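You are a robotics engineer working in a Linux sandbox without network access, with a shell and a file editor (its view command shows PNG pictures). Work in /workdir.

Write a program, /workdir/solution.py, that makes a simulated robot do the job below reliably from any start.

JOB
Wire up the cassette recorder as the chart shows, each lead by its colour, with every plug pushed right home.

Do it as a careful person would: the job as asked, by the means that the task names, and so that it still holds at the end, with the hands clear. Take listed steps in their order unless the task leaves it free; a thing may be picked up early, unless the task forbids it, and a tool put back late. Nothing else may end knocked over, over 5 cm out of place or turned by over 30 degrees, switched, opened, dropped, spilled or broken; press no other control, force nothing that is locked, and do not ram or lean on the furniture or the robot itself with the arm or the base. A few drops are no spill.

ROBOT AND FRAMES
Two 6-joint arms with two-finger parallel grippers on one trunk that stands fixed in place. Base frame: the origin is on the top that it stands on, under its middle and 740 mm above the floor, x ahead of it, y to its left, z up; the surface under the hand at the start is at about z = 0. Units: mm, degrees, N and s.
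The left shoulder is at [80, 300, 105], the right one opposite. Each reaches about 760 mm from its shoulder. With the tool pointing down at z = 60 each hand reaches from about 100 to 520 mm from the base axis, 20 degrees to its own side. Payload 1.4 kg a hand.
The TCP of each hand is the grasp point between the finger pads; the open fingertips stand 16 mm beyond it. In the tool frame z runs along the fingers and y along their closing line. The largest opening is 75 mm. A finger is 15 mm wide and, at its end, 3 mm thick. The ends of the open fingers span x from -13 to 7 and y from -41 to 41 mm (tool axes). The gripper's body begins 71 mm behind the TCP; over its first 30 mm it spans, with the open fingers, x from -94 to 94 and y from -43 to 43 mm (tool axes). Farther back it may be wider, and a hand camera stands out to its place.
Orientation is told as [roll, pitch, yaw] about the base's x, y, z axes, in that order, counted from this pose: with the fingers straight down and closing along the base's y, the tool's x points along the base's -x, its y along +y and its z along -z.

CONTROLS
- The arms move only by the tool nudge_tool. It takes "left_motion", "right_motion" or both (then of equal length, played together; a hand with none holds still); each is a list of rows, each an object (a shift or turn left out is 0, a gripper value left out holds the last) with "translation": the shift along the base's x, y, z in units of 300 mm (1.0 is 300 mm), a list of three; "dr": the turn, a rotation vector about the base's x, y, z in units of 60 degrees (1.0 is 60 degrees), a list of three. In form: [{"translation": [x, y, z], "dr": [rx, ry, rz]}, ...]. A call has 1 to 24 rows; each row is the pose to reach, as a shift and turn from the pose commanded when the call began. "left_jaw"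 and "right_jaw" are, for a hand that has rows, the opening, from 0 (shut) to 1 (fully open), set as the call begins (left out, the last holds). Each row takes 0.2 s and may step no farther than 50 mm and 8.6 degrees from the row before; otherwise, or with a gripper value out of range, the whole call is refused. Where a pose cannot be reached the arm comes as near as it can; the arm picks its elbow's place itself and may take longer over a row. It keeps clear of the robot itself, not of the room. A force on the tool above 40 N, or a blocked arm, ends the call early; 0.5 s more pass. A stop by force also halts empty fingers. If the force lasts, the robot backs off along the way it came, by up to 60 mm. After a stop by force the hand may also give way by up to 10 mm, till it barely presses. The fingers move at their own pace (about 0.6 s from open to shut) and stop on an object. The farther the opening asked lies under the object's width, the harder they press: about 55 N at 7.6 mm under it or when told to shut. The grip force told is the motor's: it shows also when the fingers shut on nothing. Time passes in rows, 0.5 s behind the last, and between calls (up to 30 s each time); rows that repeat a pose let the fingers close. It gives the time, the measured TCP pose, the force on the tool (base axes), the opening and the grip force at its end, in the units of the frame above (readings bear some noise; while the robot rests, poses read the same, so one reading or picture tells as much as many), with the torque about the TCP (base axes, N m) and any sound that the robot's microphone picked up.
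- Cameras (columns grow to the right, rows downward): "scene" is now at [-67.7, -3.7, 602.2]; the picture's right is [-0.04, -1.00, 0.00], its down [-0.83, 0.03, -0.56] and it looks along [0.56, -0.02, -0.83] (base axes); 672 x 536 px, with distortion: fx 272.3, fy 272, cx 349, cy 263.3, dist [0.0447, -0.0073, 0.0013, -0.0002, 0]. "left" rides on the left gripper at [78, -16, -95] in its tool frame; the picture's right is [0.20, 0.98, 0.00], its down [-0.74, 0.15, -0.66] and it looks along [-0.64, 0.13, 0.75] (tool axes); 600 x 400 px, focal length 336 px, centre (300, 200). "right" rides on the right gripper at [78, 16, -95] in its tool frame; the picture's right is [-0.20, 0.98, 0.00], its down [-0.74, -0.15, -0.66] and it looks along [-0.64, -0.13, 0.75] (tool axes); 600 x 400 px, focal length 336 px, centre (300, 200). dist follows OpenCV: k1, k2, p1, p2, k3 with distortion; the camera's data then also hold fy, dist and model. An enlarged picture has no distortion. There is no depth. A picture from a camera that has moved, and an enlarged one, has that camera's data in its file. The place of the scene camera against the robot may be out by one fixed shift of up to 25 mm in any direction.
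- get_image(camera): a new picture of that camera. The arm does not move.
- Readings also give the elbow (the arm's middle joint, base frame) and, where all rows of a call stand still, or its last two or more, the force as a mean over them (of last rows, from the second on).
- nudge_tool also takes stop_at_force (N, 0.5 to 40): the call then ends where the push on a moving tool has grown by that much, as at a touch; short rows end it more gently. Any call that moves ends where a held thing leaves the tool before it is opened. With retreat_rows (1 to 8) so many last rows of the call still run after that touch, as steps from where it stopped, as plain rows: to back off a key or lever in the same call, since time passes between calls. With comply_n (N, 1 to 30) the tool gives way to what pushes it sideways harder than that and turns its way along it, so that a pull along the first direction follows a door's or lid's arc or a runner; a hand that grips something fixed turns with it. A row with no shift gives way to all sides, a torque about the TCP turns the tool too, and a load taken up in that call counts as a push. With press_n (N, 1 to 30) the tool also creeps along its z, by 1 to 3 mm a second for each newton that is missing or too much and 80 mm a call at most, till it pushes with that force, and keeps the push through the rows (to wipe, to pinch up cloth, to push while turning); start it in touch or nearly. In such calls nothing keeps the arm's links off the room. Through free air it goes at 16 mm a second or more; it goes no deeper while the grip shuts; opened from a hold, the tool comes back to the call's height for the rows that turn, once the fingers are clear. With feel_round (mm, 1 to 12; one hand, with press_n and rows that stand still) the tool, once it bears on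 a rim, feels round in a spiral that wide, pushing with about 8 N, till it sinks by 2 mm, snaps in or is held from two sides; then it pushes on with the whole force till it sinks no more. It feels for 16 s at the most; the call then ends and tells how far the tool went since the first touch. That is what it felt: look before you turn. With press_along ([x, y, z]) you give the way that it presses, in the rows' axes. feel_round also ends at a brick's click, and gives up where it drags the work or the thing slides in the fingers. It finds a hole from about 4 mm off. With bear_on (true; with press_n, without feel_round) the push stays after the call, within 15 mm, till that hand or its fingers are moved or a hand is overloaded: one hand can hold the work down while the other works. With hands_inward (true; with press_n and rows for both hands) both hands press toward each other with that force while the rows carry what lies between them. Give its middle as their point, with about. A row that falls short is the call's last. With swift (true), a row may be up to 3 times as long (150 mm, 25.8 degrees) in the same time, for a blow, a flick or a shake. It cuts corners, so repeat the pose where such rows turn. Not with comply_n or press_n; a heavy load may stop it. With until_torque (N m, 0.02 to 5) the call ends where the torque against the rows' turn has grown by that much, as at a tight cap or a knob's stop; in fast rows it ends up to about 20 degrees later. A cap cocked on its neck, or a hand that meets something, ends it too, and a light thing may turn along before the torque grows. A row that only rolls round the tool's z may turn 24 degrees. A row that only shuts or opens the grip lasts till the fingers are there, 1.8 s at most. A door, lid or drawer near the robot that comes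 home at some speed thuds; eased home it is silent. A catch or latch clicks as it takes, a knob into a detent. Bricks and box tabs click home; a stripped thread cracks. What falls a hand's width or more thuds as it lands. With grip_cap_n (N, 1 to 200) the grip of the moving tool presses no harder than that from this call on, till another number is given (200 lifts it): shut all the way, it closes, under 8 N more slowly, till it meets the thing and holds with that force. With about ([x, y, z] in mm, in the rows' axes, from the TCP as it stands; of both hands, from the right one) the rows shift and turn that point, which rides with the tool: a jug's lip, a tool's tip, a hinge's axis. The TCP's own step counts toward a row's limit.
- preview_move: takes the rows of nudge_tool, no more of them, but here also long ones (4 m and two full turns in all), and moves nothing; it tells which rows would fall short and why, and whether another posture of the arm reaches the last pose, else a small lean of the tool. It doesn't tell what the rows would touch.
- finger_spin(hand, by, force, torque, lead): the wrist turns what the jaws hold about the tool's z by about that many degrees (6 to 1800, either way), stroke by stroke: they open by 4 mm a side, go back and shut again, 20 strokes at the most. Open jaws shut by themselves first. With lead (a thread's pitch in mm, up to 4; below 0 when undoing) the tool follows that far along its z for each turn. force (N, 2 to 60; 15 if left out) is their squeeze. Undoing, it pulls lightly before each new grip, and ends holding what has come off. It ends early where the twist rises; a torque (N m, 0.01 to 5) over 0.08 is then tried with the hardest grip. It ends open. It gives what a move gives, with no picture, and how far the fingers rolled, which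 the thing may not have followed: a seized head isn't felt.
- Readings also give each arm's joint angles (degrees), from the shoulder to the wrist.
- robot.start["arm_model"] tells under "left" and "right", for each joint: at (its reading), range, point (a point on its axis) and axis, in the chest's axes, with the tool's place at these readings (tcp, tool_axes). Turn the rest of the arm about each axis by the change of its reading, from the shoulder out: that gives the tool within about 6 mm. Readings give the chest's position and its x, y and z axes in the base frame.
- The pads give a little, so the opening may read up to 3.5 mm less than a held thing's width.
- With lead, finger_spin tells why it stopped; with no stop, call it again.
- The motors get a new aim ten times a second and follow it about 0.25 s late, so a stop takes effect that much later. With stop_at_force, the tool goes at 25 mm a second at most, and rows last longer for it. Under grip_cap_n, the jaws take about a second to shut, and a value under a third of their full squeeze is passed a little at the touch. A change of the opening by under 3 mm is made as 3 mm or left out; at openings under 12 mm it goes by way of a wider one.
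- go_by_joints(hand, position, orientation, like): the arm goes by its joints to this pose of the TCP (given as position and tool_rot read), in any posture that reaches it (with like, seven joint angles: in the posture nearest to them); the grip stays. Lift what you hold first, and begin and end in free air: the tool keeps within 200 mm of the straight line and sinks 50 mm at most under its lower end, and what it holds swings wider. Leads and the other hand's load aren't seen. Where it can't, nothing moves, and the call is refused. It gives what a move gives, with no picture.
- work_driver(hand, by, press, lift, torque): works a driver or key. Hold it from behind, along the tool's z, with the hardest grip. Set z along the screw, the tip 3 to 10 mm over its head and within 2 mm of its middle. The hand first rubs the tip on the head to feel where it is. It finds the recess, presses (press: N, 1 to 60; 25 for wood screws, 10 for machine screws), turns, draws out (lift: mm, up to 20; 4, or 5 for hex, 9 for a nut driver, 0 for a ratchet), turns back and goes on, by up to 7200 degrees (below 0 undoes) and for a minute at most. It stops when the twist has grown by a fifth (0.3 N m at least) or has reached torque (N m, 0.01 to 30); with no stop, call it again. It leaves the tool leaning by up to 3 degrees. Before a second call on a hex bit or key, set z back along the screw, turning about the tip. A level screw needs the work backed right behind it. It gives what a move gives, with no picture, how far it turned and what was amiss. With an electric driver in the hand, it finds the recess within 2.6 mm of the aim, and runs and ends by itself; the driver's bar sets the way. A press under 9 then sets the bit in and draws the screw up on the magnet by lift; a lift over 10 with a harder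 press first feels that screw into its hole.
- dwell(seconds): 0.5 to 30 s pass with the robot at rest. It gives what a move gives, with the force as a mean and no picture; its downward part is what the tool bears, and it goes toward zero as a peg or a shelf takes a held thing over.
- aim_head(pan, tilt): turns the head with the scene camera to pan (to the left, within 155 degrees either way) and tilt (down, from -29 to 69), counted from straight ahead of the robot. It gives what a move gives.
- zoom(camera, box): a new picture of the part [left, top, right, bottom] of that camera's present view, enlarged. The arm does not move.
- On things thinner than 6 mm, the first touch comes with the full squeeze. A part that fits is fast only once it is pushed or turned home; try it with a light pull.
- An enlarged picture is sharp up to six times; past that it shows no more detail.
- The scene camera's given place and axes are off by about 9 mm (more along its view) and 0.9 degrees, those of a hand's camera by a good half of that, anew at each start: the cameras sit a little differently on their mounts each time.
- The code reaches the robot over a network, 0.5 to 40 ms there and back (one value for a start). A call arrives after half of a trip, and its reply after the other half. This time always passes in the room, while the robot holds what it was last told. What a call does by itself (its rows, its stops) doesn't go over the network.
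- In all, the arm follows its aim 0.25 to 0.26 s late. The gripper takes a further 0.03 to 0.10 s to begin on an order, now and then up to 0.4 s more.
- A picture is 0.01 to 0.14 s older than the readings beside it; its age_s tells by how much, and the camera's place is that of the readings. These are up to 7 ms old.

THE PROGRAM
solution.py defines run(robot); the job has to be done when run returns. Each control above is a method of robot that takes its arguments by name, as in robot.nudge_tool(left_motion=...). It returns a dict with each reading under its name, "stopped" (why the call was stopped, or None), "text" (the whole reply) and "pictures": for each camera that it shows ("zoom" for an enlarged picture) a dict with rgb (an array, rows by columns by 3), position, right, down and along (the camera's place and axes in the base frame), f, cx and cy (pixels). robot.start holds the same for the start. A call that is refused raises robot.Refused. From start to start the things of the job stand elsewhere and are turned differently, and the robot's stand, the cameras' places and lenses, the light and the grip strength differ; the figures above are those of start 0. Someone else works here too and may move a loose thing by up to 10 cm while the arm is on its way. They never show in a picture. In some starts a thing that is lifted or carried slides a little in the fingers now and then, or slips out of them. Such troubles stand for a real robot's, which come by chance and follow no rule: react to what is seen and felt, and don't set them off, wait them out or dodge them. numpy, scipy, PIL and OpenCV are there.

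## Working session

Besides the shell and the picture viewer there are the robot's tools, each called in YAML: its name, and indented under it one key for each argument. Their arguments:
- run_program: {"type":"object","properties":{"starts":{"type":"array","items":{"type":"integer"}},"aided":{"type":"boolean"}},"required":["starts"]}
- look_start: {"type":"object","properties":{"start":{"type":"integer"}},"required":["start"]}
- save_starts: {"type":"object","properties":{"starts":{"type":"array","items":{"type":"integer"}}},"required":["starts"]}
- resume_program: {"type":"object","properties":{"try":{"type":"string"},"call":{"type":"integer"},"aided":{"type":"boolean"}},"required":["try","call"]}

Start 0 reads:
time_s: 0.0
left_position: [304.6, 295.9, 128.5]
left_tool_rot: [-0.4, 0.9, 0.0]
left_ft_force: [-1.0, 0.6, -0.1]
left_torque: [0.03, 0.01, 0.0]
left_gripper_width: 75.0
left_grasp_force: 0.1
left_joint angles: [0.6, 4.4, 0.0, 99.5, 77.0, 89.6, 0.5]
left_elbow: [99.8, 299.9, 367.9]
right_position: [305.6, -296.9, 125.4]
right_tool_rot: [0.2, 1.1, -0.1]
right_ft_force: [-0.5, 0.7, 1.3]
right_torque: [-0.02, -0.02, 0.01]
right_gripper_width: 75.0
right_grasp_force: 0.0
right_joint angles: [0.5, 4.8, 0.0, 99.7, 76.6, 89.8, 0.6]
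right_elbow: [102.1, -300.1, 367.9]
chest position: [-0.1, 0.0, 105.1]
chest axes: [[1.0, 0.0, 0.0], [0.0, 1.0, 0.0], [0.0, 0.0, 1.0]]
head pan, tilt: [-2.3, 55.9]
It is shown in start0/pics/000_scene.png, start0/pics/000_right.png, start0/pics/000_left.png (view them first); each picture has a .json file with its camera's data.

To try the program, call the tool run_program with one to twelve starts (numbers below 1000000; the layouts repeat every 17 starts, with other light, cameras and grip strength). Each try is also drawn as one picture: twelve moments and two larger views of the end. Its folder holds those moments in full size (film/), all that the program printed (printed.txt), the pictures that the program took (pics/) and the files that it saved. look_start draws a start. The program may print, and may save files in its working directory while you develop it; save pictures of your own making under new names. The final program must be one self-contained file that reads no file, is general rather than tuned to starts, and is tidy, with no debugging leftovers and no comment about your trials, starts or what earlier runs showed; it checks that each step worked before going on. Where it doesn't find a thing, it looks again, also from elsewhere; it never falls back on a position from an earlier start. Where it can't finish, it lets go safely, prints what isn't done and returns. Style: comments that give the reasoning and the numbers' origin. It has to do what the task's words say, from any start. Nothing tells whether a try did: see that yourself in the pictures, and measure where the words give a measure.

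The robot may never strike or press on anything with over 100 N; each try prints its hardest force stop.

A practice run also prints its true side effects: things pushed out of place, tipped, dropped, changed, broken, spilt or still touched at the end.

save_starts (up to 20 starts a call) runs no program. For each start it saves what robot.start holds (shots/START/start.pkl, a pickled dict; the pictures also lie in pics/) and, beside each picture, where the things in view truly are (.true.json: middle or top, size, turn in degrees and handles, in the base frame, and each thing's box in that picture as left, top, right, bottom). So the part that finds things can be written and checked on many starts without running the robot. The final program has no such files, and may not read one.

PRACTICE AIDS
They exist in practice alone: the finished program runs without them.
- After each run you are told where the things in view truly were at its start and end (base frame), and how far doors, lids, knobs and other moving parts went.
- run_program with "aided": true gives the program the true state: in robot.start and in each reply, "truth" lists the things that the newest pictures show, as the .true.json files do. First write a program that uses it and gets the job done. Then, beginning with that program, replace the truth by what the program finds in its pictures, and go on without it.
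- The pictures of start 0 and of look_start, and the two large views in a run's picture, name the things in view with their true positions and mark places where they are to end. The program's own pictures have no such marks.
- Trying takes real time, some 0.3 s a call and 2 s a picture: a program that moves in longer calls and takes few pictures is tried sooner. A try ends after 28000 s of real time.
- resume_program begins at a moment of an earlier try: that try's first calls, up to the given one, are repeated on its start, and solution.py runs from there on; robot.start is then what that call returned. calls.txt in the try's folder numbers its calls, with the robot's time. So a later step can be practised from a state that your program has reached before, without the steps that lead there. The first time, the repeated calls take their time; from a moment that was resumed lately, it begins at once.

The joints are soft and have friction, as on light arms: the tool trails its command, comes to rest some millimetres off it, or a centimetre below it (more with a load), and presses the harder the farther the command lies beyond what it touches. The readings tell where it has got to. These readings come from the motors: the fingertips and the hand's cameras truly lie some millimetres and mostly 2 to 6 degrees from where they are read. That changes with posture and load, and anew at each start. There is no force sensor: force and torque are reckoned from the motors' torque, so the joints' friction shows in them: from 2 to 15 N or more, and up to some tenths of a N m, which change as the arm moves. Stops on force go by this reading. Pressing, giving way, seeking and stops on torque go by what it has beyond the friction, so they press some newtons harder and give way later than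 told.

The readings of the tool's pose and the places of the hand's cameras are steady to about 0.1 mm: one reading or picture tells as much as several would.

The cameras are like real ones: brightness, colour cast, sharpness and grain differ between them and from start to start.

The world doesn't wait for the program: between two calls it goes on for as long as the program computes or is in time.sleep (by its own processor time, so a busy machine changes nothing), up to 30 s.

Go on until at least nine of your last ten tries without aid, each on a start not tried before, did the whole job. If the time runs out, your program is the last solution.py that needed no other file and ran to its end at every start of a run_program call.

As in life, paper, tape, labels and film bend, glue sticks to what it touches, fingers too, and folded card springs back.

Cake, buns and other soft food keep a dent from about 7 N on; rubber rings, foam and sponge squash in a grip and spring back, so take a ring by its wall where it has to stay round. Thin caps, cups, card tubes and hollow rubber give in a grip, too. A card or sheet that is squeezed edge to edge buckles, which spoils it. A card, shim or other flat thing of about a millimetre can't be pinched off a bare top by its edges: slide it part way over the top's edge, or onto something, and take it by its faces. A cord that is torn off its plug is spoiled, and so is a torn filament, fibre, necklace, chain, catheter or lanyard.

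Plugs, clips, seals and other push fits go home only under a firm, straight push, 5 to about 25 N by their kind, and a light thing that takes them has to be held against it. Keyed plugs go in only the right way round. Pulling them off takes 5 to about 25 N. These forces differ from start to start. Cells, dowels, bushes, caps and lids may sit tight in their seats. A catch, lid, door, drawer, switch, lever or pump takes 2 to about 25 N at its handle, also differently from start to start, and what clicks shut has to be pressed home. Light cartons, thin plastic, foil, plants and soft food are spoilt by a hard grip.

```bash
cd /workdir; ls -laR . | head -50; cat start0/pics/*.json; nproc; python3 -V
```

```text
.:
total 16
drwxr-xr-x  4 agent agent 4096 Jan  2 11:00 .
drwxr-xr-x 22 root  root  4096 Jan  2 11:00 ..
drwxr-xr-x  2 agent agent 4096 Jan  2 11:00 pics
drwxr-xr-x  3 agent agent 4096 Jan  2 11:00 start0

./pics:
total 8
drwxr-xr-x 2 agent agent 4096 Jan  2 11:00 .
drwxr-xr-x 4 agent agent 4096 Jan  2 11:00 ..

./start0:
total 12
drwxr-xr-x 3 agent agent 4096 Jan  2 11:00 .
drwxr-xr-x 4 agent agent 4096 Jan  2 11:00 ..
drwxr-xr-x 2 agent agent 4096 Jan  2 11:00 pics

./start0/pics:
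total 1064
drwxr-xr-x 2 agent agent   4096 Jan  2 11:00 .
drwxr-xr-x 3 agent agent   4096 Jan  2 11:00 ..
-rw-r--r-- 1 agent agent    196 Jan  1  1970 000_left.json
-rw-r--r-- 1 agent agent 259325 Jan  1  1970 000_left.png
-rw-r--r-- 1 agent agent    198 Jan  1  1970 000_right.json
-rw-r--r-- 1 agent agent 320961 Jan  1  1970 000_right.png
-rw-r--r-- 1 agent agent    274 Jan  1  1970 000_scene.json
-rw-r--r-- 1 agent agent 481423 Jan  1  1970 000_scene.png
{"position": [227.7, 280.0, 223.8], "right": [-0.2024, 0.9793, -0.0038], "down": [0.7494, 0.1574, 0.6432], "along": [0.6304, 0.1274, -0.7658], "f": 336.1, "cx": 300.0, "cy": 200.0, "age_s": 0.102}{"position": [229.0, -281.3, 221.6], "right": [0.2044, 0.9788, -0.0008], "down": [0.7514, -0.1564, 0.6411], "along": [0.6273, -0.1316, -0.7676], "f": 336.1, "cx": 300.0, "cy": 200.0, "age_s": 0.117}{"position": [-67.7, -3.7, 602.2], "right": [-0.0402, -0.9992, 0.0], "down": [-0.8271, 0.0333, -0.5611], "along": [0.5606, -0.0226, -0.8278], "f": 272.3, "cx": 349.0, "cy": 263.3, "fy": 272.0, "dist": [0.0447, -0.0073, 0.0013, -0.0002, 0], "model": "radial", "age_s": 0.096}2
Python 3.13.15
```

View /workdir/start0/pics/000_scene.png

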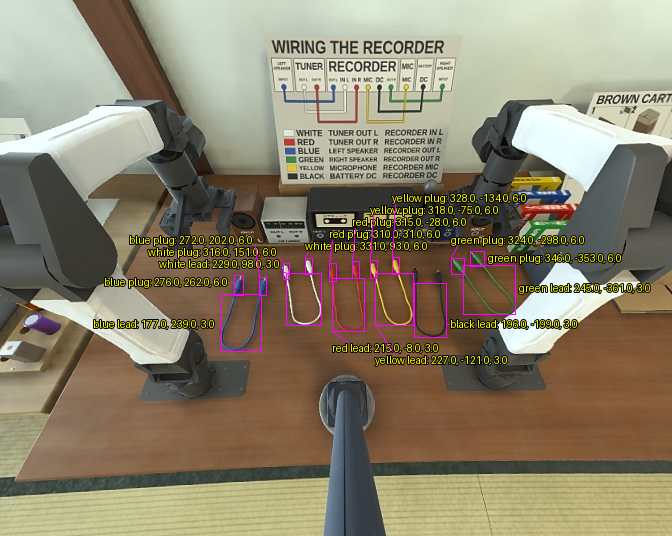

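View /workdir/start0/pics/000_right.png

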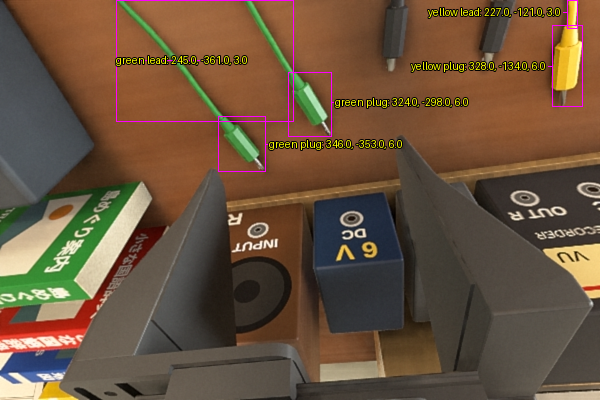

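View /workdir/start0/pics/000_left.png

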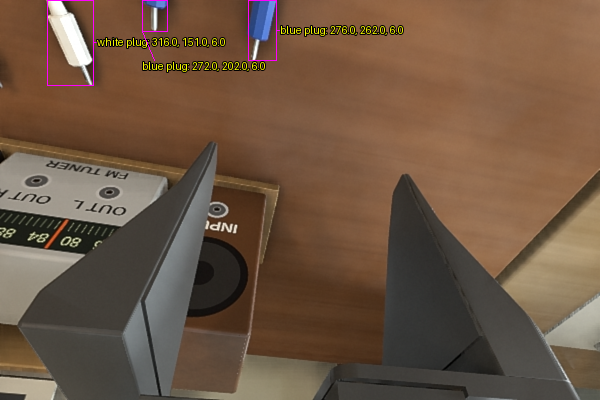

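save_starts:
  starts: [0,1,2,3,4,5,6,7,8,9,10,11,12,13,14,15,16]

```text
shots/0: start.pkl, pics/000_scene.true.json, pics/000_right.true.json, pics/000_left.true.json
shots/1: start.pkl, pics/000_scene.true.json, pics/000_right.true.json, pics/000_left.true.json
shots/2: start.pkl, pics/000_scene.true.json, pics/000_right.true.json, pics/000_left.true.json
shots/3: start.pkl, pics/000_scene.true.json, pics/000_right.true.json, pics/000_left.true.json
shots/4: start.pkl, pics/000_scene.true.json, pics/000_right.true.json, pics/000_left.true.json
shots/5: start.pkl, pics/000_scene.true.json, pics/000_right.true.json, pics/000_left.true.json
shots/6: start.pkl, pics/000_scene.true.json, pics/000_right.true.json, pics/000_left.true.json
shots/7: start.pkl, pics/000_scene.true.json, pics/000_right.true.json, pics/000_left.true.json
shots/8: start.pkl, pics/000_scene.true.json, pics/000_right.true.json, pics/000_left.true.json
shots/9: start.pkl, pics/000_scene.true.json, pics/000_right.true.json, pics/000_left.true.json
shots/10: start.pkl, pics/000_scene.true.json, pics/000_right.true.json, pics/000_left.true.json
shots/11: start.pkl, pics/000_scene.true.json, pics/000_right.true.json, pics/000_left.true.json
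shots/12: start.pkl, pics/000_scene.true.json, pics/000_right.true.json, pics/000_left.true.json
shots/13: start.pkl, pics/000_scene.true.json, pics/000_right.true.json, pics/000_left.true.json
shots/14: start.pkl, pics/000_scene.true.json, pics/000_right.true.json, pics/000_left.true.json
shots/15: start.pkl, pics/000_scene.true.json, pics/000_right.true.json, pics/000_left.true.json
shots/16: start.pkl, pics/000_scene.true.json, pics/000_right.true.json, pics/000_left.true.json
```

look_start:
  start: 1

```text
time_s: 0.0
left_position: [304.4, 295.9, 128.2]
left_tool_rot: [-0.5, 0.9, -0.1]
left_ft_force: [-0.1, -0.6, -0.2]
left_torque: [-0.02, -0.02, -0.02]
left_gripper_width: 75.0
left_grasp_force: 0.0
left_joint angles: [0.5, 4.3, 0.0, 99.5, 77.1, 89.5, 0.5]
left_elbow: [99.8, 300.1, 368.0]
right_position: [305.7, -296.1, 124.0]
right_tool_rot: [0.5, 1.0, -0.1]
right_ft_force: [-0.5, -0.1, 0.1]
right_torque: [-0.02, -0.02, -0.02]
right_gripper_width: 75.0
right_grasp_force: 0.1
right_joint angles: [0.5, 4.7, 0.0, 100.1, 76.2, 89.5, 0.6]
right_elbow: [102.0, -300.0, 368.0]
chest position: [-0.1, 0.0, 105.0]
chest axes: [[1.0, 0.0, 0.0], [0.0, 1.0, 0.0], [0.0, 0.0, 1.0]]
head pan, tilt: [-16.5, 52.0]
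pictures: runs/002_start1/pics/000_scene.png, runs/002_start1/pics/000_right.png, runs/002_start1/pics/000_left.png
```

```bash
cd /workdir; ls -R shots/0; cat shots/0/pics/000_scene.true.json; echo; python3 -c "
import pickle
s=pickle.load(open('shots/0/start.pkl','rb'))
for k,v in s.items():
    if k=='pictures':
        for c,p in v.items(): print(c,{a:(b if a!='rgb' else b.shape) for a,b in p.items()})
    else: print(k,repr(v))
"; pip list 2>/dev/null; free -g
```

```text
shots/0:
pics
start.pkl

shots/0/pics:
000_left.json
000_left.png
000_left.true.json
000_right.json
000_right.png
000_right.true.json
000_scene.json
000_scene.png
000_scene.true.json
{"time_s": 0.0, "things": [{"name": "white lead", "centre": [229.0, 98.0, 3.0], "corners": [[176.0, 111.0, 2.0], [188.0, 61.0, 2.0], [307.0, 87.0, 6.0], [293.0, 146.0, 6.0]], "top_z": 7.0, "box": [286, 273, 321, 325]}, {"name": "white plug", "centre": [316.0, 151.0, 6.0], "size": [13.0, 13.0, 52.0], "yaw": -76.0, "tilt": 90, "foot_top_z": [-2.0, 15.0], "box": [283, 263, 289, 279]}, {"name": "white plug", "centre": [331.0, 93.0, 6.0], "size": [13.0, 13.0, 52.0], "yaw": -76.0, "tilt": 90, "foot_top_z": [-2.0, 15.0], "box": [305, 258, 312, 274]}, {"name": "red lead", "centre": [215.0, -8.0, 3.0], "corners": [[159.0, 6.0, 2.0], [161.0, -34.0, 2.0], [291.0, -31.0, 6.0], [286.0, 29.0, 6.0]], "top_z": 7.0, "box": [332, 278, 364, 331]}, {"name": "red plug", "centre": [310.0, 31.0, 6.0], "size": [13.0, 13.0, 52.0], "yaw": -85.0, "tilt": 90, "foot_top_z": [-2.0, 15.0], "box": [329, 263, 336, 281]}, {"name": "red plug", "centre": [315.0, -28.0, 6.0], "size": [13.0, 13.0, 52.0], "yaw": -85.0, "tilt": 90, "foot_top_z": [-2.0, 15.0], "box": [352, 261, 359, 278]}, {"name": "blue lead", "centre": [177.0, 239.0, 3.0], "corners": [[124.0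, 221.0, 2.0], [248.0, 204.0, 6.0], [252.0, 264.0, 6.0], [131.0, 267.0, 2.0]], "top_z": 7.0, "box": [221, 294, 261, 351]}, {"name": "blue plug", "centre": [276.0, 262.0, 6.0], "size": [13.0, 13.0, 52.0], "yaw": -94.0, "tilt": 90, "foot_top_z": [-2.0, 15.0], "box": [234, 275, 243, 295]}, {"name": "blue plug", "centre": [272.0, 202.0, 6.0], "size": [13.0, 13.0, 52.0], "yaw": -94.0, "tilt": 90, "foot_top_z": [-2.0, 15.0], "box": [259, 277, 266, 295]}, {"name": "green lead", "centre": [245.0, -361.0, 3.0], "corners": [[191.0, -356.0, 2.0], [209.0, -403.0, 2.0], [324.0, -362.0, 6.0], [302.0, -306.0, 6.0]], "top_z": 7.0, "box": [463, 265, 515, 314]}, {"name": "green plug", "centre": [324.0, -298.0, 6.0], "size": [13.0, 13.0, 52.0], "yaw": -69.0, "tilt": 90, "foot_top_z": [-2.0, 15.0], "box": [451, 258, 464, 274]}, {"name": "green plug", "centre": [346.0, -353.0, 6.0], "size": [13.0, 13.0, 52.0], "yaw": -69.0, "tilt": 90, "foot_top_z": [-2.0, 15.0], "box": [470, 251, 484, 266]}, {"name": "yellow lead", "centre": [227.0, -121.0, 3.0], "corners": [[169.0, -111.0, 2.0], [175.0, -150.0, 2.0], [304.0, -138.0, 6.0], [294.0, -79.0, 6.0]], "top_z": 7.0, "box": [375, 273, 413, 325]}, {"name": "yellow plug", "centre": [318.0, -75.0, 6.0], "size": [13.0, 13.0, 52.0], "yaw": -81.0, "tilt": 90, "foot_top_z": [-2.0, 15.0], "box": [370, 260, 377, 278]}, {"name": "yellow plug", "centre": [328.0, -134.0, 6.0], "size": [13.0, 13.0, 52.0], "yaw": -81.0, "tilt": 90, "foot_top_z": [-2.0, 15.0], "box": [392, 257, 399, 274]}, {"name": "black lead", "centre": [196.0, -199.0, 3.0], "corners": [[144.0, -218.0, 2.0], [265.0, -238.0, 6.0], [272.0, -178.0, 6.0], [151.0, -168.0, 2.0]], "top_z": 7.0, "box": [414, 283, 446, 337]}]}
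stopped None
text 'time_s: 0.0\nleft_position: [304.6, 295.9, 128.5]\nleft_tool_rot: [-0.4, 0.9, 0.0]\nleft_ft_force: [-1.0, 0.6, -0.1]\nleft_torque: [0.03, 0.01, 0.0]\nleft_gripper_width: 75.0\nleft_grasp_force: 0.1\nleft_joint angles: [0.6, 4.4, 0.0, 99.5, 77.0, 89.6, 0.5]\nleft_elbow: [99.8, 299.9, 367.9]\nright_position: [305.6, -296.9, 125.4]\nright_tool_rot: [0.2, 1.1, -0.1]\nright_ft_force: [-0.5, 0.7, 1.3]\nright_torque: [-0.02, -0.02, 0.01]\nright_gripper_width: 75.0\nright_grasp_force: 0.0\nright_joint angles: [0.5, 4.8, 0.0, 99.7, 76.6, 89.8, 0.6]\nright_elbow: [102.1, -300.1, 367.9]\nchest position: [-0.1, 0.0, 105.1]\nchest axes: [[1.0, 0.0, 0.0], [0.0, 1.0, 0.0], [0.0, 0.0, 1.0]]\nhead pan, tilt: [-2.3, 55.9]'
time_s 0.0
left_position [304.6, 295.9, 128.5]
left_tool_rot [-0.4, 0.9, 0.0]
left_ft_force [-1.0, 0.6, -0.1]
left_torque [0.03, 0.01, 0.0]
left_gripper_width 75.0
left_grasp_force 0.1
left_joint angles [0.6, 4.4, 0.0, 99.5, 77.0, 89.6, 0.5]
left_elbow [99.8, 299.9, 367.9]
right_position [305.6, -296.9, 125.4]
right_tool_rot [0.2, 1.1, -0.1]
right_ft_force [-0.5, 0.7, 1.3]
right_torque [-0.02, -0.02, 0.01]
right_gripper_width 75.0
right_grasp_force 0.0
right_joint angles [0.5, 4.8, 0.0, 99.7, 76.6, 89.8, 0.6]
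right_elbow [102.1, -300.1, 367.9]
chest position [-0.1, 0.0, 105.1]
chest axes [[1.0, 0.0, 0.0], [0.0, 1.0, 0.0], [0.0, 0.0, 1.0]]
head pan, tilt [-2.3, 55.9]
scene {'position': array([-67.7,  -3.7, 602.2]), 'right': array([-0.0402, -0.9992,  0.    ]), 'down': array([-0.8271,  0.0333, -0.5611]), 'along': array([ 0.5606, -0.0226, -0.8278]), 'f': 272.3, 'cx': 349.0, 'cy': 263.3, 'fy': 272.0, 'dist': array([ 0.0447, -0.0073,  0.0013, -0.0002,  0.    ]), 'model': 'radial', 'age_s': 0.096, 'rgb': (536, 672, 3)}
right {'position': array([ 229. , -281.3,  221.6]), 'right': array([ 2.044e-01,  9.788e-01, -8.000e-04]), 'down': array([ 0.7514, -0.1564,  0.6411]), 'along': array([ 0.6273, -0.1316, -0.7676]), 'f': 336.1, 'cx': 300.0, 'cy': 200.0, 'age_s': 0.117, 'rgb': (400, 600, 3)}
left {'position': array([227.7, 280. , 223.8]), 'right': array([-0.2024,  0.9793, -0.0038]), 'down': array([0.7494, 0.1574, 0.6432]), 'along': array([ 0.6304,  0.1274, -0.7658]), 'f': 336.1, 'cx': 300.0, 'cy': 200.0, 'age_s': 0.102, 'rgb': (400, 600, 3)}
arm_model {'left': {'at': [0.57, 4.37, 0.0, 99.49, 77.03, 89.57, 0.55], 'range': [[-148.0, 173.0], [-88.0, 118.0], [0.0, 0.0], [2.0, 175.0], [-88.0, 88.0], [2.0, 178.0], [-118.0, 118.0]], 'point': [[60.0, 300.0, -40.9], [80.0, 299.8, 0.0], [80.0, 299.8, 0.0], [100.1, 299.6, 263.3], [352.3, 297.0, 262.9], [390.7, 296.7, 188.3], [350.6, 296.8, 153.6]], 'axis': [[0.0, 0.0, -1.0], [0.01, 1.0, 0.0], [0.0, 0.0, 0.0], [0.01, 1.0, 0.0], [0.01, 1.0, 0.0], [0.9998, -0.01, -0.0154], [0.0155, 0.0074, 0.9999]], 'slides': [False, False, False, False, False, False, False], 'tcp': [304.6, 295.9, 23.3], 'tool_axes': [[-0.9999, 0.0005, 0.0155], [0.0004, 1.0, -0.0074], [-0.0155, -0.0074, -0.9999]]}, 'right': {'at': [0.5, 4.79, 0.0, 99.71, 76.57, 89.81, 0.57], 'range': [[-148.0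, 173.0], [-88.0, 118.0], [0.0, 0.0], [2.0, 175.0], [-88.0, 88.0], [2.0, 178.0], [-118.0, 118.0]], 'point': [[60.0, -300.0, -40.9], [80.0, -299.8, 0.0], [80.0, -299.8, 0.0], [102.0, -299.6, 263.1], [354.2, -297.4, 259.9], [392.3, -297.1, 185.1], [352.2, -297.4, 150.6]], 'axis': [[0.0, 0.0, 1.0], [-0.0086, 1.0, 0.0], [0.0, 0.0, 0.0], [-0.0086, 1.0, 0.0], [-0.0086, 1.0, 0.0], [-0.9998, -0.0086, 0.0187], [-0.0187, 0.0032, -0.9998]], 'slides': [False, False, False, False, False, False, False], 'tcp': [305.7, -296.9, 20.4], 'tool_axes': [[-0.9998, 0.0012, 0.0188], [0.0013, 1.0, 0.0032], [-0.0187, 0.0032, -0.9998]]}}
               total        used        free      shared  buff/cache   available
Mem:               3           0           3           0           0           3
Swap:              0           0           0
```

View /workdir/runs/002_start1/pics/000_scene.png

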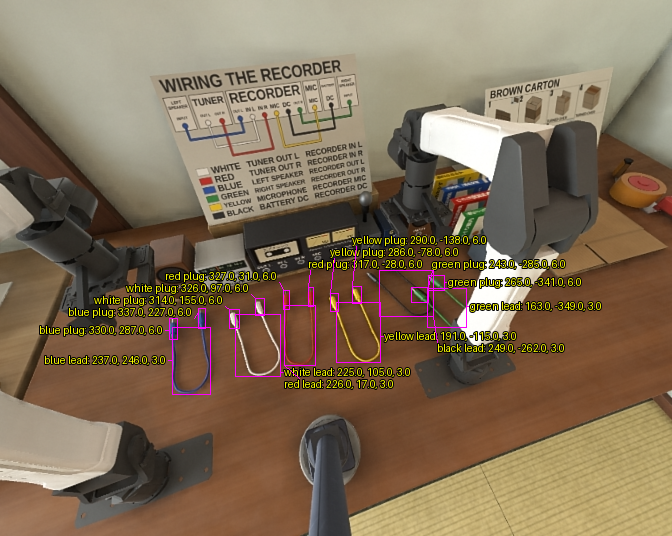

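```bash
cd /workdir; mkdir -p v; python3 -c "
import pickle, numpy as np, cv2
ims=[]
for i in range(17):
    s=pickle.load(open(f'shots/{i}/start.pkl','rb'))
    print(i,s['head pan, tilt'], s['scene']['position'] if 'scene' in s else s['pictures']['scene']['position'], s['pictures']['scene']['f'], s['left_position'], s['right_position'])
    im=s['pictures']['scene']['rgb'][:,:,::-1].copy()
    cv2.putText(im,str(i),(10,30),0,1,(0,0,255),2)
    ims.append(im[:400])
ims.append(ims[0]*0)
for k in range(3):
    g=ims[k*6:k*6+6]
    cv2.imwrite(f'v/all{k}.png',np.vstack([np.hstack(g[0:3]),np.hstack(g[3:6])]))
"; python3 -m pip list 2>/dev/null; python3 -c "import cv2,scipy,numpy;print(cv2.__version__,scipy.__version__,numpy.__version__)"; python3 -c "import matplotlib"; python3 -c "import torch"; python3 -c "import sklearn"
```

```text
0 [-2.3, 55.9] [-67.7  -3.7 602.2] 272.3 [304.6, 295.9, 128.5] [305.6, -296.9, 125.4]
1 [-16.5, 52.0] [-65.7 -27.9 608.6] 274.6 [304.4, 295.9, 128.2] [305.7, -296.1, 124.0]
2 [13.9, 55.9] [-70.4  22.2 602.1] 286.5 [304.9, 296.1, 125.6] [305.5, -296.8, 123.1]
3 [0.6, 59.1] [-72.9   0.9 597.2] 302.9 [304.9, 296.2, 129.0] [306.1, -296.3, 125.5]
4 [0.6, 59.3] [-73.3   0.8 596.8] 324.9 [305.2, 296.6, 126.1] [305.2, -296.5, 125.1]
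5 [-4.2, 58.0] [-71.3  -6.6 598.9] 332.6 [304.2, 296.2, 127.8] [305.6, -296.7, 125.2]
6 [-13.4, 54.2] [-67.5 -22.  605. ] 334.9 [305.1, 295.9, 127.4] [305.3, -296.0, 125.6]
7 [-20.6, 50.9] [-66.5 -35.1 610.5] 304.3 [395.5, 296.0, 120.6] [306.2, -297.1, 125.2]
8 [-3.8, 55.7] [-67.6  -6.3 602.6] 309.8 [304.6, 296.8, 130.6] [306.3, -295.8, 125.4]
9 [2.1, 58.5] [-72.    3.2 598.1] 288.9 [304.3, 296.5, 127.0] [306.1, -296.3, 123.3]
10 [-12.9, 56.3] [-70.6 -20.4 601.6] 258.7 [386.0, 221.1, 136.3] [304.8, -296.2, 124.9]
11 [-14.4, 56.5] [-71.5 -22.8 601.3] 273.0 [398.7, 295.5, 126.8] [304.9, -296.3, 126.9]
12 [-14.4, 61.8] [-80.2 -20.6 593.2] 303.6 [395.9, 295.5, 119.8] [306.5, -296.4, 125.7]
13 [-18.1, 61.0] [-80.3 -26.  594.4] 346.1 [304.5, 296.2, 127.8] [304.1, -296.4, 127.0]
14 [-6.2, 55.3] [-67.2 -10.1 603.2] 320.3 [303.8, 297.0, 131.9] [306.6, -296.1, 123.0]
15 [-3.6, 54.3] [-65.3  -5.9 604.8] 255.1 [307.4, 296.4, 122.4] [305.8, -296.8, 125.3]
16 [-5.1, 55.1] [-66.7  -8.3 603.6] 323.5 [304.9, 296.0, 127.3] [303.6, -296.4, 127.4]
4.12.0 1.16.1 2.3.5Traceback (most recent call last):
  File "<string>", line 1, in <module>
    import matplotlib
ModuleNotFoundError: No module named 'matplotlib'
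Traceback (most recent call last):
  File "<string>", line 1, in <module>
    import torch
ModuleNotFoundError: No module named 'torch'
Traceback (most recent call last):
  File "<string>", line 1, in <module>
    import sklearn
ModuleNotFoundError: No module named 'sklearn'
```

View /workdir/v/all0.png

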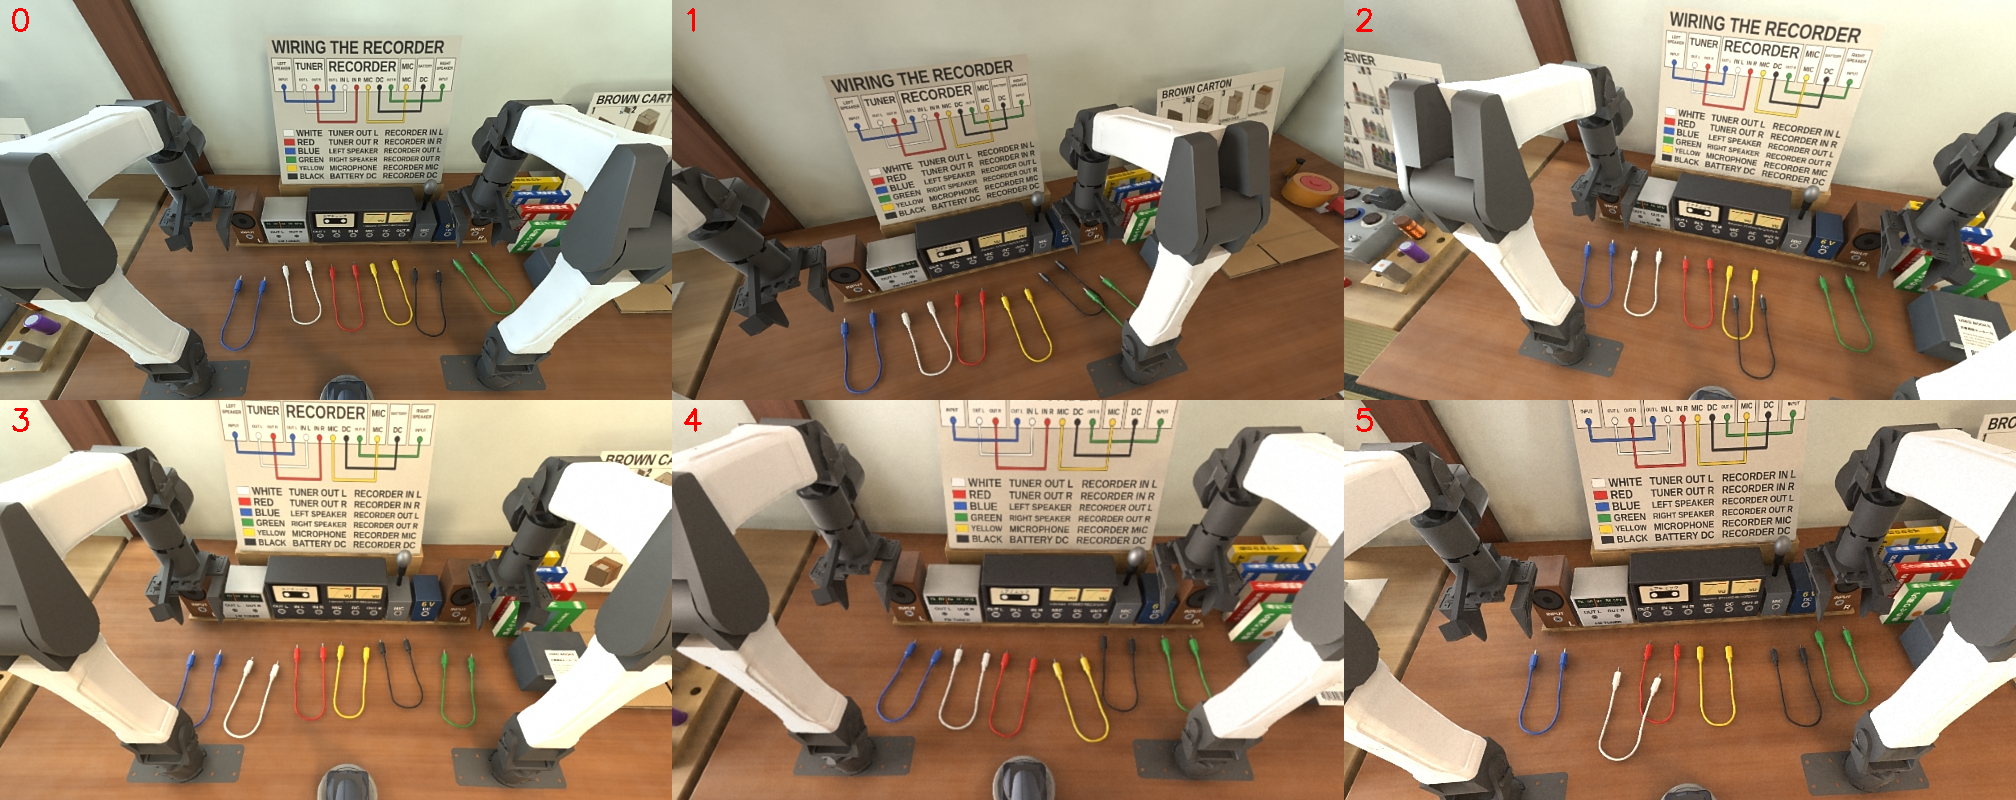

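View /workdir/v/all1.png

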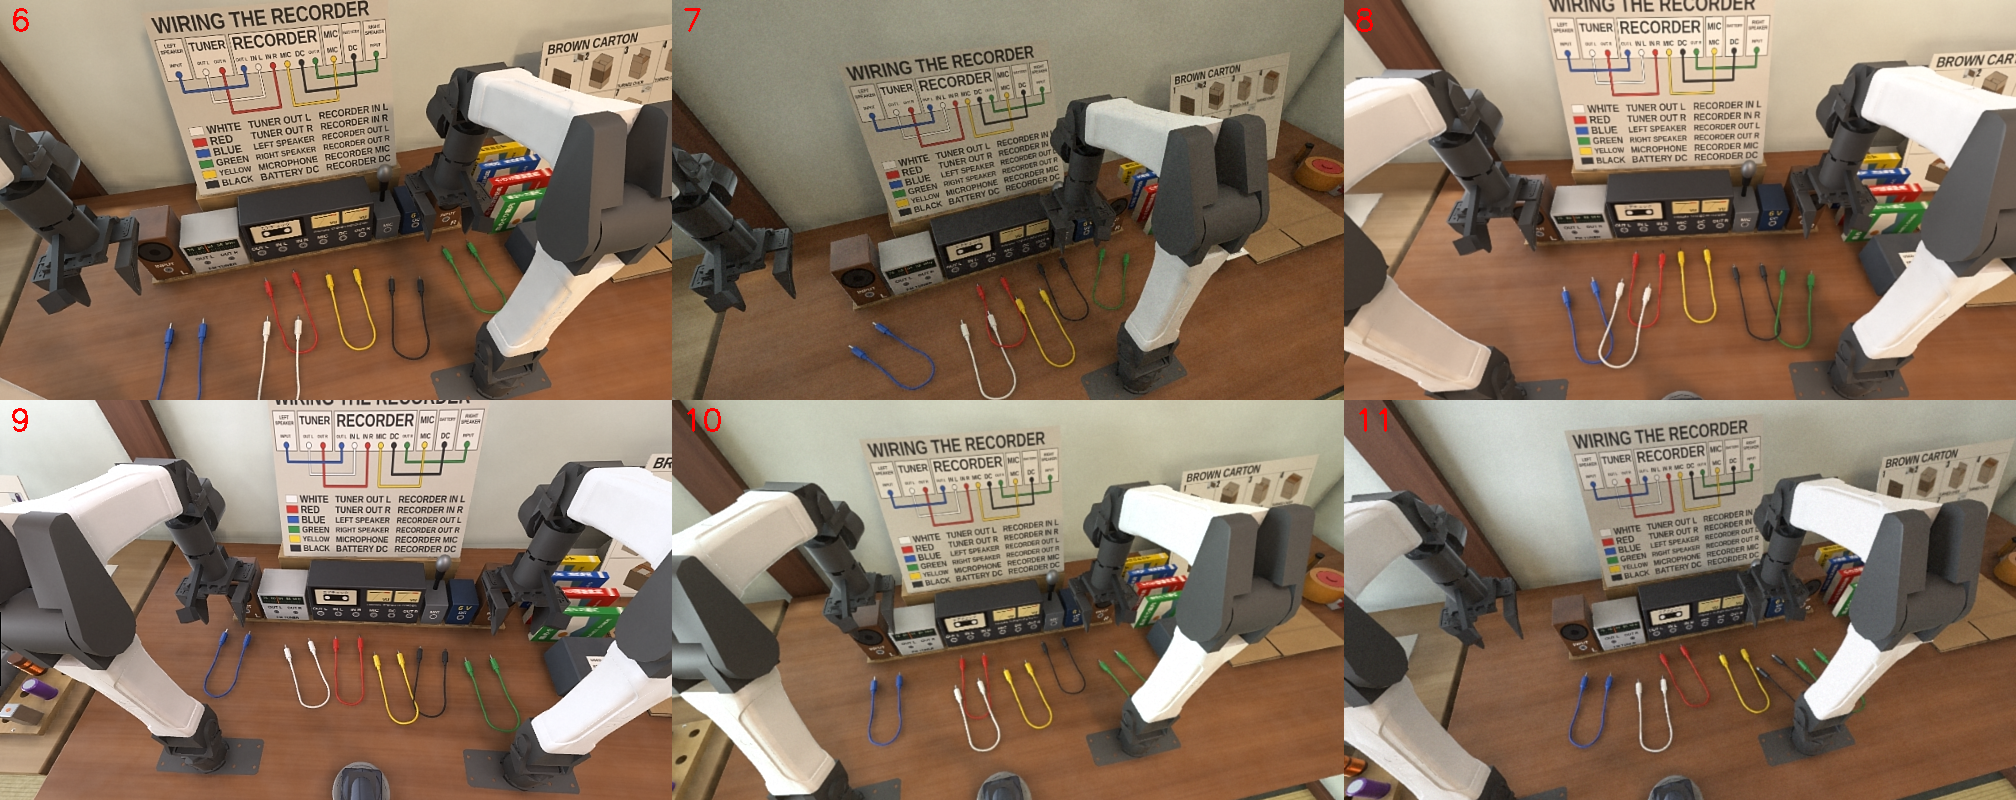

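View /workdir/v/all2.png

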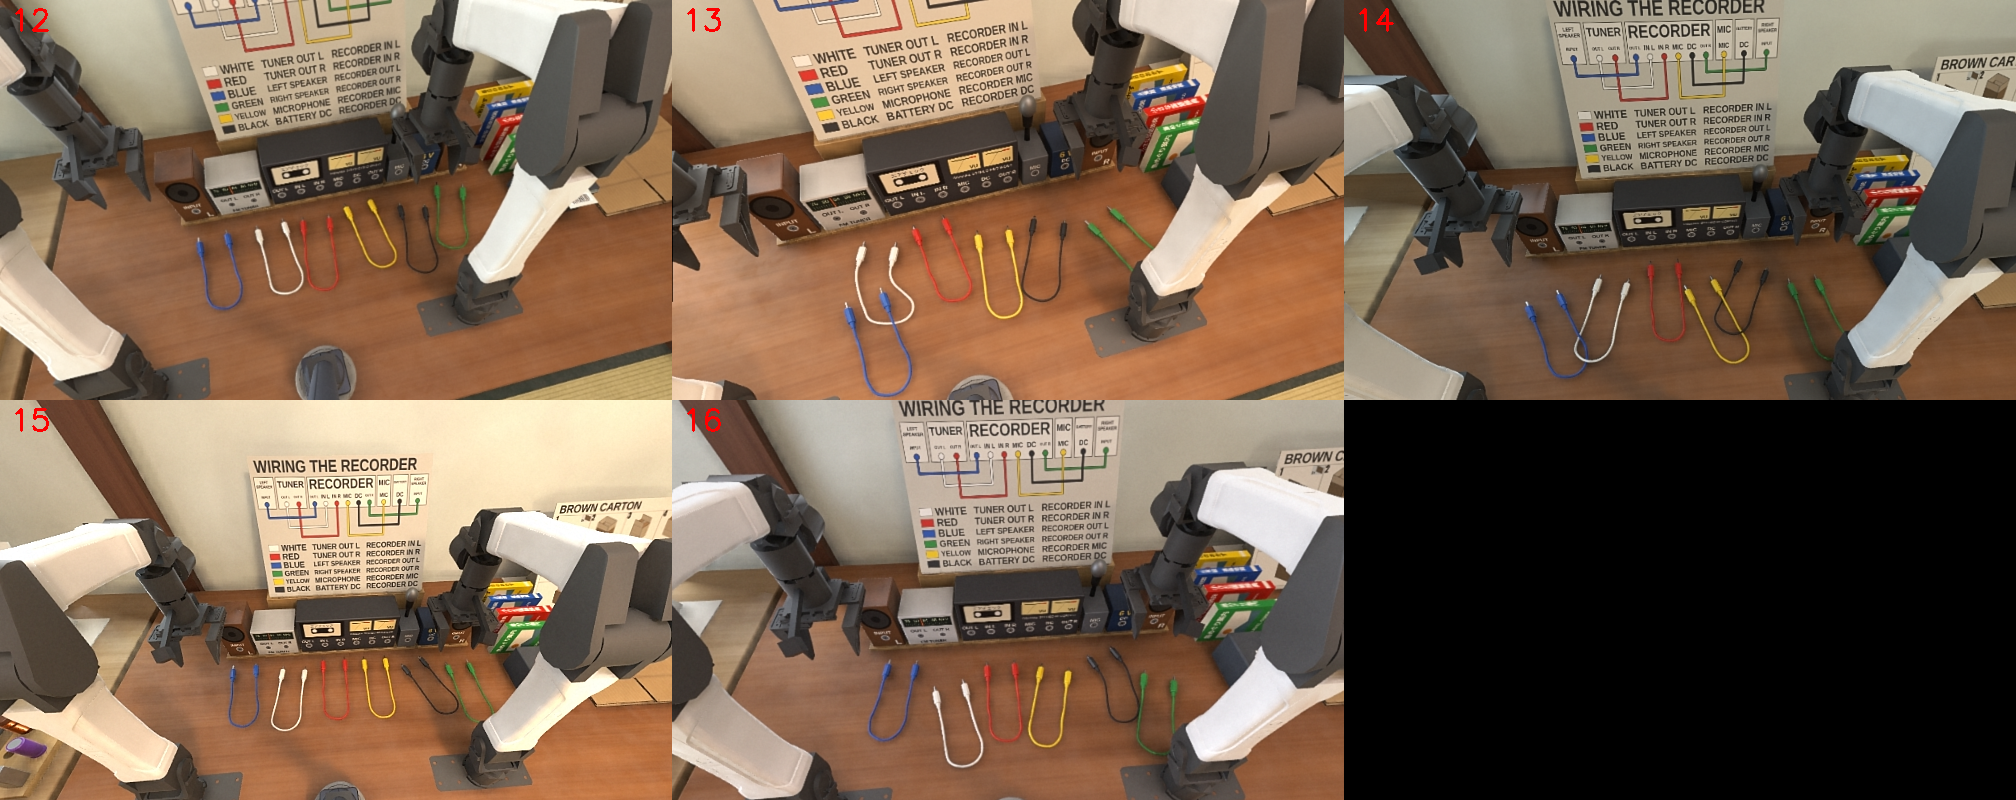

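```bash
cd /workdir; python3 -c "
import json,glob
names=set()
for i in range(17):
    print('---',i)
    seen={}
    for c in ['scene','left','right']:
        for t in json.load(open(f'shots/{i}/pics/000_{c}.true.json'))['things']:
            names.add(t['name'])
            if 'plug' in t['name']:
                seen[(t['name'],tuple(t['centre']))]=t
            elif 'lead' not in t['name']: print(t)
    print('; '.join(f\"{k[0][:3]} {k[1][0]:.0f},{k[1][1]:.0f},{k[1][2]:.0f} y{t['yaw']+90:.0f} t{t['tilt']}\" for k,t in seen.items()))
print(names)
"
cat > solution.py <<'E'
import numpy as np, pickle
def run(robot):
    print(robot.start.get('truth'))
    print([a for a in dir(robot) if not a.startswith('_')])
    r=robot.nudge_tool(left_motion=[{"translation":[0,0.05*i,0.1*i]} for i in range(1,4)], right_motion=[{"translation":[0,-0.05*i,0.1*i]} for i in range(1,4)])
    print(r['text']); print(r.keys(), r['pictures'].keys())
    r=robot.get_image(camera='scene')
    print(r['text']); print(r.keys(), r['pictures'].keys())
    out=[]
    for box in [[220,170,332,260],[300,170,412,260],[390,170,502,260],[260,30,470,190],[220,240,332,330],[320,240,432,330]]:
        r=robot.zoom(camera='scene',box=box)
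        print(r['text'], {k:(v if k!='rgb' else v.shape) for k,v in r['pictures']['zoom'].items()})
    r=robot.zoom(camera='left',box=[100,100,250,200])
    print(r['text'], {k:(v if k!='rgb' else v.shape) for k,v in r['pictures']['zoom'].items()})
E
```

```text
--- 0
whi 316,151,6 y14 t90; whi 331,93,6 y14 t90; red 310,31,6 y5 t90; red 315,-28,6 y5 t90; blu 276,262,6 y-4 t90; blu 272,202,6 y-4 t90; gre 324,-298,6 y21 t90; gre 346,-353,6 y21 t90; yel 318,-75,6 y9 t90; yel 328,-134,6 y9 t90
--- 1
whi 314,155,6 y12 t90; whi 326,97,6 y12 t90; red 327,31,6 y-10 t90; red 317,-28,6 y-10 t90; blu 330,287,6 y7 t90; blu 337,227,6 y7 t90; gre 243,-285,6 y21 t90; gre 265,-341,6 y21 t90; yel 286,-78,6 y4 t90; yel 290,-138,6 y4 t90
--- 2
whi 305,258,6 y12 t90; whi 317,199,6 y12 t90; red 310,129,6 y14 t90; red 324,71,6 y14 t90; blu 293,376,6 y20 t90; blu 313,319,6 y20 t90; gre 338,-193,6 y15 t90; gre 354,-251,6 y15 t90; yel 317,22,6 y3 t90; yel 321,-38,6 y3 t90
--- 3
whi 269,224,6 y-10 t90; whi 259,165,6 y-10 t90; red 305,120,6 y4 t90; red 309,61,6 y4 t90; blu 283,355,6 y2 t90; blu 285,295,6 y2 t90; gre 297,-219,6 y-9 t90; gre 288,-278,6 y-9 t90; yel 315,20,6 y-4 t90; yel 310,-40,6 y-4 t90
--- 4
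whi 270,140,6 y-9 t90; whi 261,81,6 y-9 t90; red 261,40,6 y-11 t90; red 249,-19,6 y-11 t90; blu 285,243,6 y-18 t90; blu 267,185,6 y-18 t90; gre 303,-305,6 y0 t90; gre 303,-365,6 y0 t90; yel 239,-69,6 y13 t90; yel 253,-127,6 y13 t90
--- 5
whi 270,127,6 y-9 t90; whi 250,49,7 y-19 t89; red 333,64,6 y-12 t90; red 327,4,6 y-6 t90; blu 325,298,6 y0 t90; blu 325,238,6 y0 t90; gre 339,-302,6 y-2 t90; gre 338,-362,6 y-2 t90; yel 319,-44,6 y-3 t90; yel 316,-104,6 y-3 t90
--- 6
whi 245,73,6 y-10 t90; whi 234,14,7 y-10 t90; red 337,62,6 y8 t90; red 346,3,6 y8 t90; blu 273,252,6 y-4 t90; blu 269,192,6 y-4 t90; gre 332,-334,6 y3 t90; gre 335,-394,6 y3 t90; yel 324,-65,6 y0 t90; yel 324,-125,6 y0 t90
--- 7
whi 266,-20,6 y1 t90; whi 267,-80,6 y1 t90; red 350,-78,6 y2 t90; red 352,-138,6 y2 t90; blu 297,189,6 y38 t90; blu 333,142,6 y38 t90; gre 350,-401,6 y-38 t90; gre 313,-448,6 y-38 t90; yel 283,-151,6 y2 t90; yel 285,-211,6 y2 t90
--- 8
whi 270,120,7 y-9 t90; whi 254,62,7 y-11 t89; red 345,90,6 y-5 t90; red 340,30,6 y-5 t90; blu 258,230,6 y19 t90; blu 278,173,6 y19 t90; gre 281,-234,7 y-16 t89; gre 265,-292,6 y-18 t90; yel 344,-13,6 y2 t90; yel 346,-73,6 y2 t90
--- 9
whi 303,186,6 y23 t90; whi 326,131,6 y23 t90; red 336,71,6 y4 t90; red 341,11,6 y4 t90; blu 344,352,6 y-4 t90; blu 340,292,6 y-4 t90; gre 285,-241,6 y10 t90; gre 295,-301,6 y10 t90; yel 292,-29,6 y12 t90; yel 300,-86,6 y11 t90
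--- 10
whi 259,72,6 y9 t90; whi 268,12,7 y9 t89; red 348,52,6 y-3 t90; red 345,-8,6 y-3 t90; blu 328,272,6 y1 t90; blu 329,212,6 y1 t90; gre 258,-313,6 y19 t90; gre 277,-370,6 y19 t90; yel 286,-59,6 y9 t90; yel 296,-118,6 y9 t90
--- 11
whi 273,34,6 y-5 t90; whi 268,-26,6 y-5 t90; red 344,-40,6 y11 t90; red 356,-99,6 y11 t90; blu 325,159,6 y-15 t90; blu 309,101,6 y-15 t90; gre 236,-381,6 y15 t90; gre 251,-439,6 y15 t90; yel 302,-190,6 y4 t90; yel 306,-250,6 y4 t90
--- 12
whi 333,82,6 y5 t90; whi 338,22,6 y5 t90; red 331,-18,6 y-6 t90; red 325,-78,6 y-6 t90; blu 332,207,6 y6 t90; blu 338,147,6 y6 t90; gre 352,-350,6 y-18 t90; gre 331,-407,6 y-21 t90; yel 345,-126,6 y6 t90; yel 351,-186,6 y6 t90
--- 13
whi 337,148,6 y-18 t90; whi 318,91,6 y-18 t90; red 348,43,6 y7 t90; red 355,-16,6 y7 t90; blu 219,176,6 y10 t90; blu 230,117,6 y10 t90; gre 260,-289,6 y19 t90; gre 280,-346,6 y19 t90; yel 299,-67,6 y-6 t90; yel 292,-127,6 y-7 t90
--- 14
whi 314,137,6 y-14 t90; whi 299,79,6 y-15 t90; red 339,26,6 y0 t90; red 339,-34,6 y0 t90; blu 265,262,6 y27 t90; blu 286,206,7 y27 t89; gre 264,-267,6 y5 t90; gre 269,-327,6 y5 t90; yel 270,-51,6 y17 t90; yel 288,-109,6 y17 t90
--- 15
whi 337,138,6 y-6 t90; whi 331,78,6 y-6 t90; red 357,27,6 y0 t90; red 357,-33,6 y0 t90; blu 348,268,6 y8 t90; blu 356,209,6 y8 t90; gre 318,-316,6 y2 t90; gre 320,-376,6 y2 t90; yel 353,-87,6 y0 t90; yel 353,-147,6 y0 t90
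--- 16
whi 264,137,6 y13 t90; whi 278,78,6 y13 t90; red 319,31,6 y1 t90; red 320,-29,6 y1 t90; blu 342,247,6 y-6 t90; blu 336,187,6 y-6 t90; gre 272,-300,6 y-21 t90; gre 251,-356,6 y-21 t90; yel 307,-82,6 y-16 t90; yel 291,-140,6 y-16 t90
{'red plug', 'red lead', 'white lead', 'green lead', 'green plug', 'blue plug', 'white plug', 'yellow plug', 'blue lead', 'black lead', 'yellow lead'}
```

run_program:
  starts: [0]
  aided: true

```text
start 0: the program ran to its end; ended at 1 s after 9 calls; force stops 0; side effects: none; picture: runs/003_start0/film.png
truly, at the start (base frame, mm): white lead middle [229.0, 98.0, 3.0]; white plug middle [316.0, 151.0, 6.0], turned -76.0 degrees; white plug middle [331.0, 93.0, 6.0], turned -76.0 degrees; red lead middle [215.0, -8.0, 3.0]; red plug middle [310.0, 31.0, 6.0], turned -85.0 degrees; red plug middle [315.0, -28.0, 6.0], turned -85.0 degrees; blue lead middle [177.0, 239.0, 3.0]; blue plug middle [276.0, 262.0, 6.0], turned -94.0 degrees; blue plug middle [272.0, 202.0, 6.0], turned -94.0 degrees; green lead middle [245.0, -361.0, 3.0]; green plug middle [324.0, -298.0, 6.0], turned -69.0 degrees; green plug middle [346.0, -353.0, 6.0], turned -69.0 degrees; yellow lead middle [227.0, -121.0, 3.0]; yellow plug middle [318.0, -75.0, 6.0], turned -81.0 degrees; yellow plug middle [328.0, -134.0, 6.0], turned -81.0 degrees; black lead middle [196.0, -199.0, 3.0]
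truly, at the end (base frame, mm): white lead middle [229.0, 98.0, 3.0]; white plug middle [316.0, 151.0, 6.0], turned -76.0 degrees; white plug middle [331.0, 93.0, 6.0], turned -76.0 degrees; red lead middle [215.0, -8.0, 3.0]; red plug middle [310.0, 31.0, 6.0], turned -85.0 degrees; red plug middle [315.0, -28.0, 6.0], turned -85.0 degrees; blue lead middle [177.0, 239.0, 3.0]; blue plug middle [276.0, 262.0, 6.0], turned -94.0 degrees; blue plug middle [272.0, 202.0, 6.0], turned -94.0 degrees; green lead middle [245.0, -361.0, 3.0]; green plug middle [324.0, -298.0, 6.0], turned -69.0 degrees; green plug middle [346.0, -353.0, 6.0], turned -69.0 degrees; yellow lead middle [227.0, -121.0, 3.0]; yellow plug middle [318.0, -75.0, 6.0], turned -81.0 degrees; yellow plug middle [328.0, -134.0, 6.0], turned -81.0 degrees; black lead middle [196.0, -199.0, 3.0]
per_width', 'right_grasp_force', 'right_joint angles', 'right_elbow', 'right hand out of reach, approached as far as the arm can', "left joints allow a turn about the tool's z of", "right joints allow a turn about the tool's z of", 'chest position', 'chest axes', 'head pan, tilt', 'truth', 'pictures']) dict_keys([])
taken
dict_keys(['stopped', 'text', 'taken', 'truth', 'pictures']) dict_keys(['scene'])
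5.99 times; it has an f, cx and cy of its own {'position': array([-67.7,  -3.7, 602.2]), 'right': array([-0.0402, -0.9992,  0.    ]), 'down': array([-0.8271,  0.0333, -0.5611]), 'along': array([ 0.5606, -0.0226, -0.8278]), 'f': 1631.4, 'cx': 769.2, 'cy': 557.5, 'age_s': 0.097, 'rgb': (538, 672, 3)}
5.99 times; it has an f, cx and cy of its own {'position': array([-67.7,  -3.7, 602.2]), 'right': array([-0.0402, -0.9992,  0.    ]), 'down': array([-0.8271,  0.0333, -0.5611]), 'along': array([ 0.5606, -0.0226, -0.8278]), 'f': 1631.4, 'cx': 294.3, 'cy': 557.5, 'age_s': 0.094, 'rgb': (538, 672, 3)}
6.00 times; it has an f, cx and cy of its own {'position': array([-67.7,  -3.7, 602.2]), 'right': array([-0.0402, -0.9992,  0.    ]), 'down': array([-0.8271,  0.0333, -0.5611]), 'along': array([ 0.5606, -0.0226, -0.8278]), 'f': 1632.8, 'cx': -239.3, 'cy': 557.5, 'age_s': 0.104, 'rgb': (538, 672, 3)}
3.23 times; it has an f, cx and cy of its own {'position': array([-67.7,  -3.7, 602.2]), 'right': array([-0.0402, -0.9992,  0.    ]), 'down': array([-0.8271,  0.0333, -0.5611]), 'along': array([ 0.5606, -0.0226, -0.8278]), 'f': 879.3, 'cx': 285.3, 'cy': 754.1, 'age_s': 0.09, 'rgb': (538, 672, 3)}
5.99 times; it has an f, cx and cy of its own {'position': array([-67.7,  -3.7, 602.2]), 'right': array([-0.0402, -0.9992,  0.    ]), 'down': array([-0.8271,  0.0333, -0.561 ]), 'along': array([ 0.5606, -0.0226, -0.8278]), 'f': 1629.9, 'cx': 768.8, 'cy': 139.5, 'age_s': 0.11, 'rgb': (538, 672, 3)}
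5.99 times; it has an f, cx and cy of its own {'position': array([-67.7,  -3.7, 602.2]), 'right': array([-0.0402, -0.9992,  0.    ]), 'down': array([-0.8271,  0.0333, -0.561 ]), 'along': array([ 0.5606, -0.0226, -0.8278]), 'f': 1629.9, 'cx': 175.2, 'cy': 139.5, 'age_s': 0.12, 'rgb': (538, 672, 3)}
4.00 times; it has an f, cx and cy of its own {'position': array([226.3, 302.1, 269.9]), 'right': array([-0.2033,  0.9791, -0.0041]), 'down': array([0.747 , 0.1577, 0.646 ]), 'along': array([ 0.6331,  0.1282, -0.7634]), 'f': 1344.3, 'cx': 800.0, 'cy': 400.0, 'age_s': 0.112, 'rgb': (400, 600, 3)}
```

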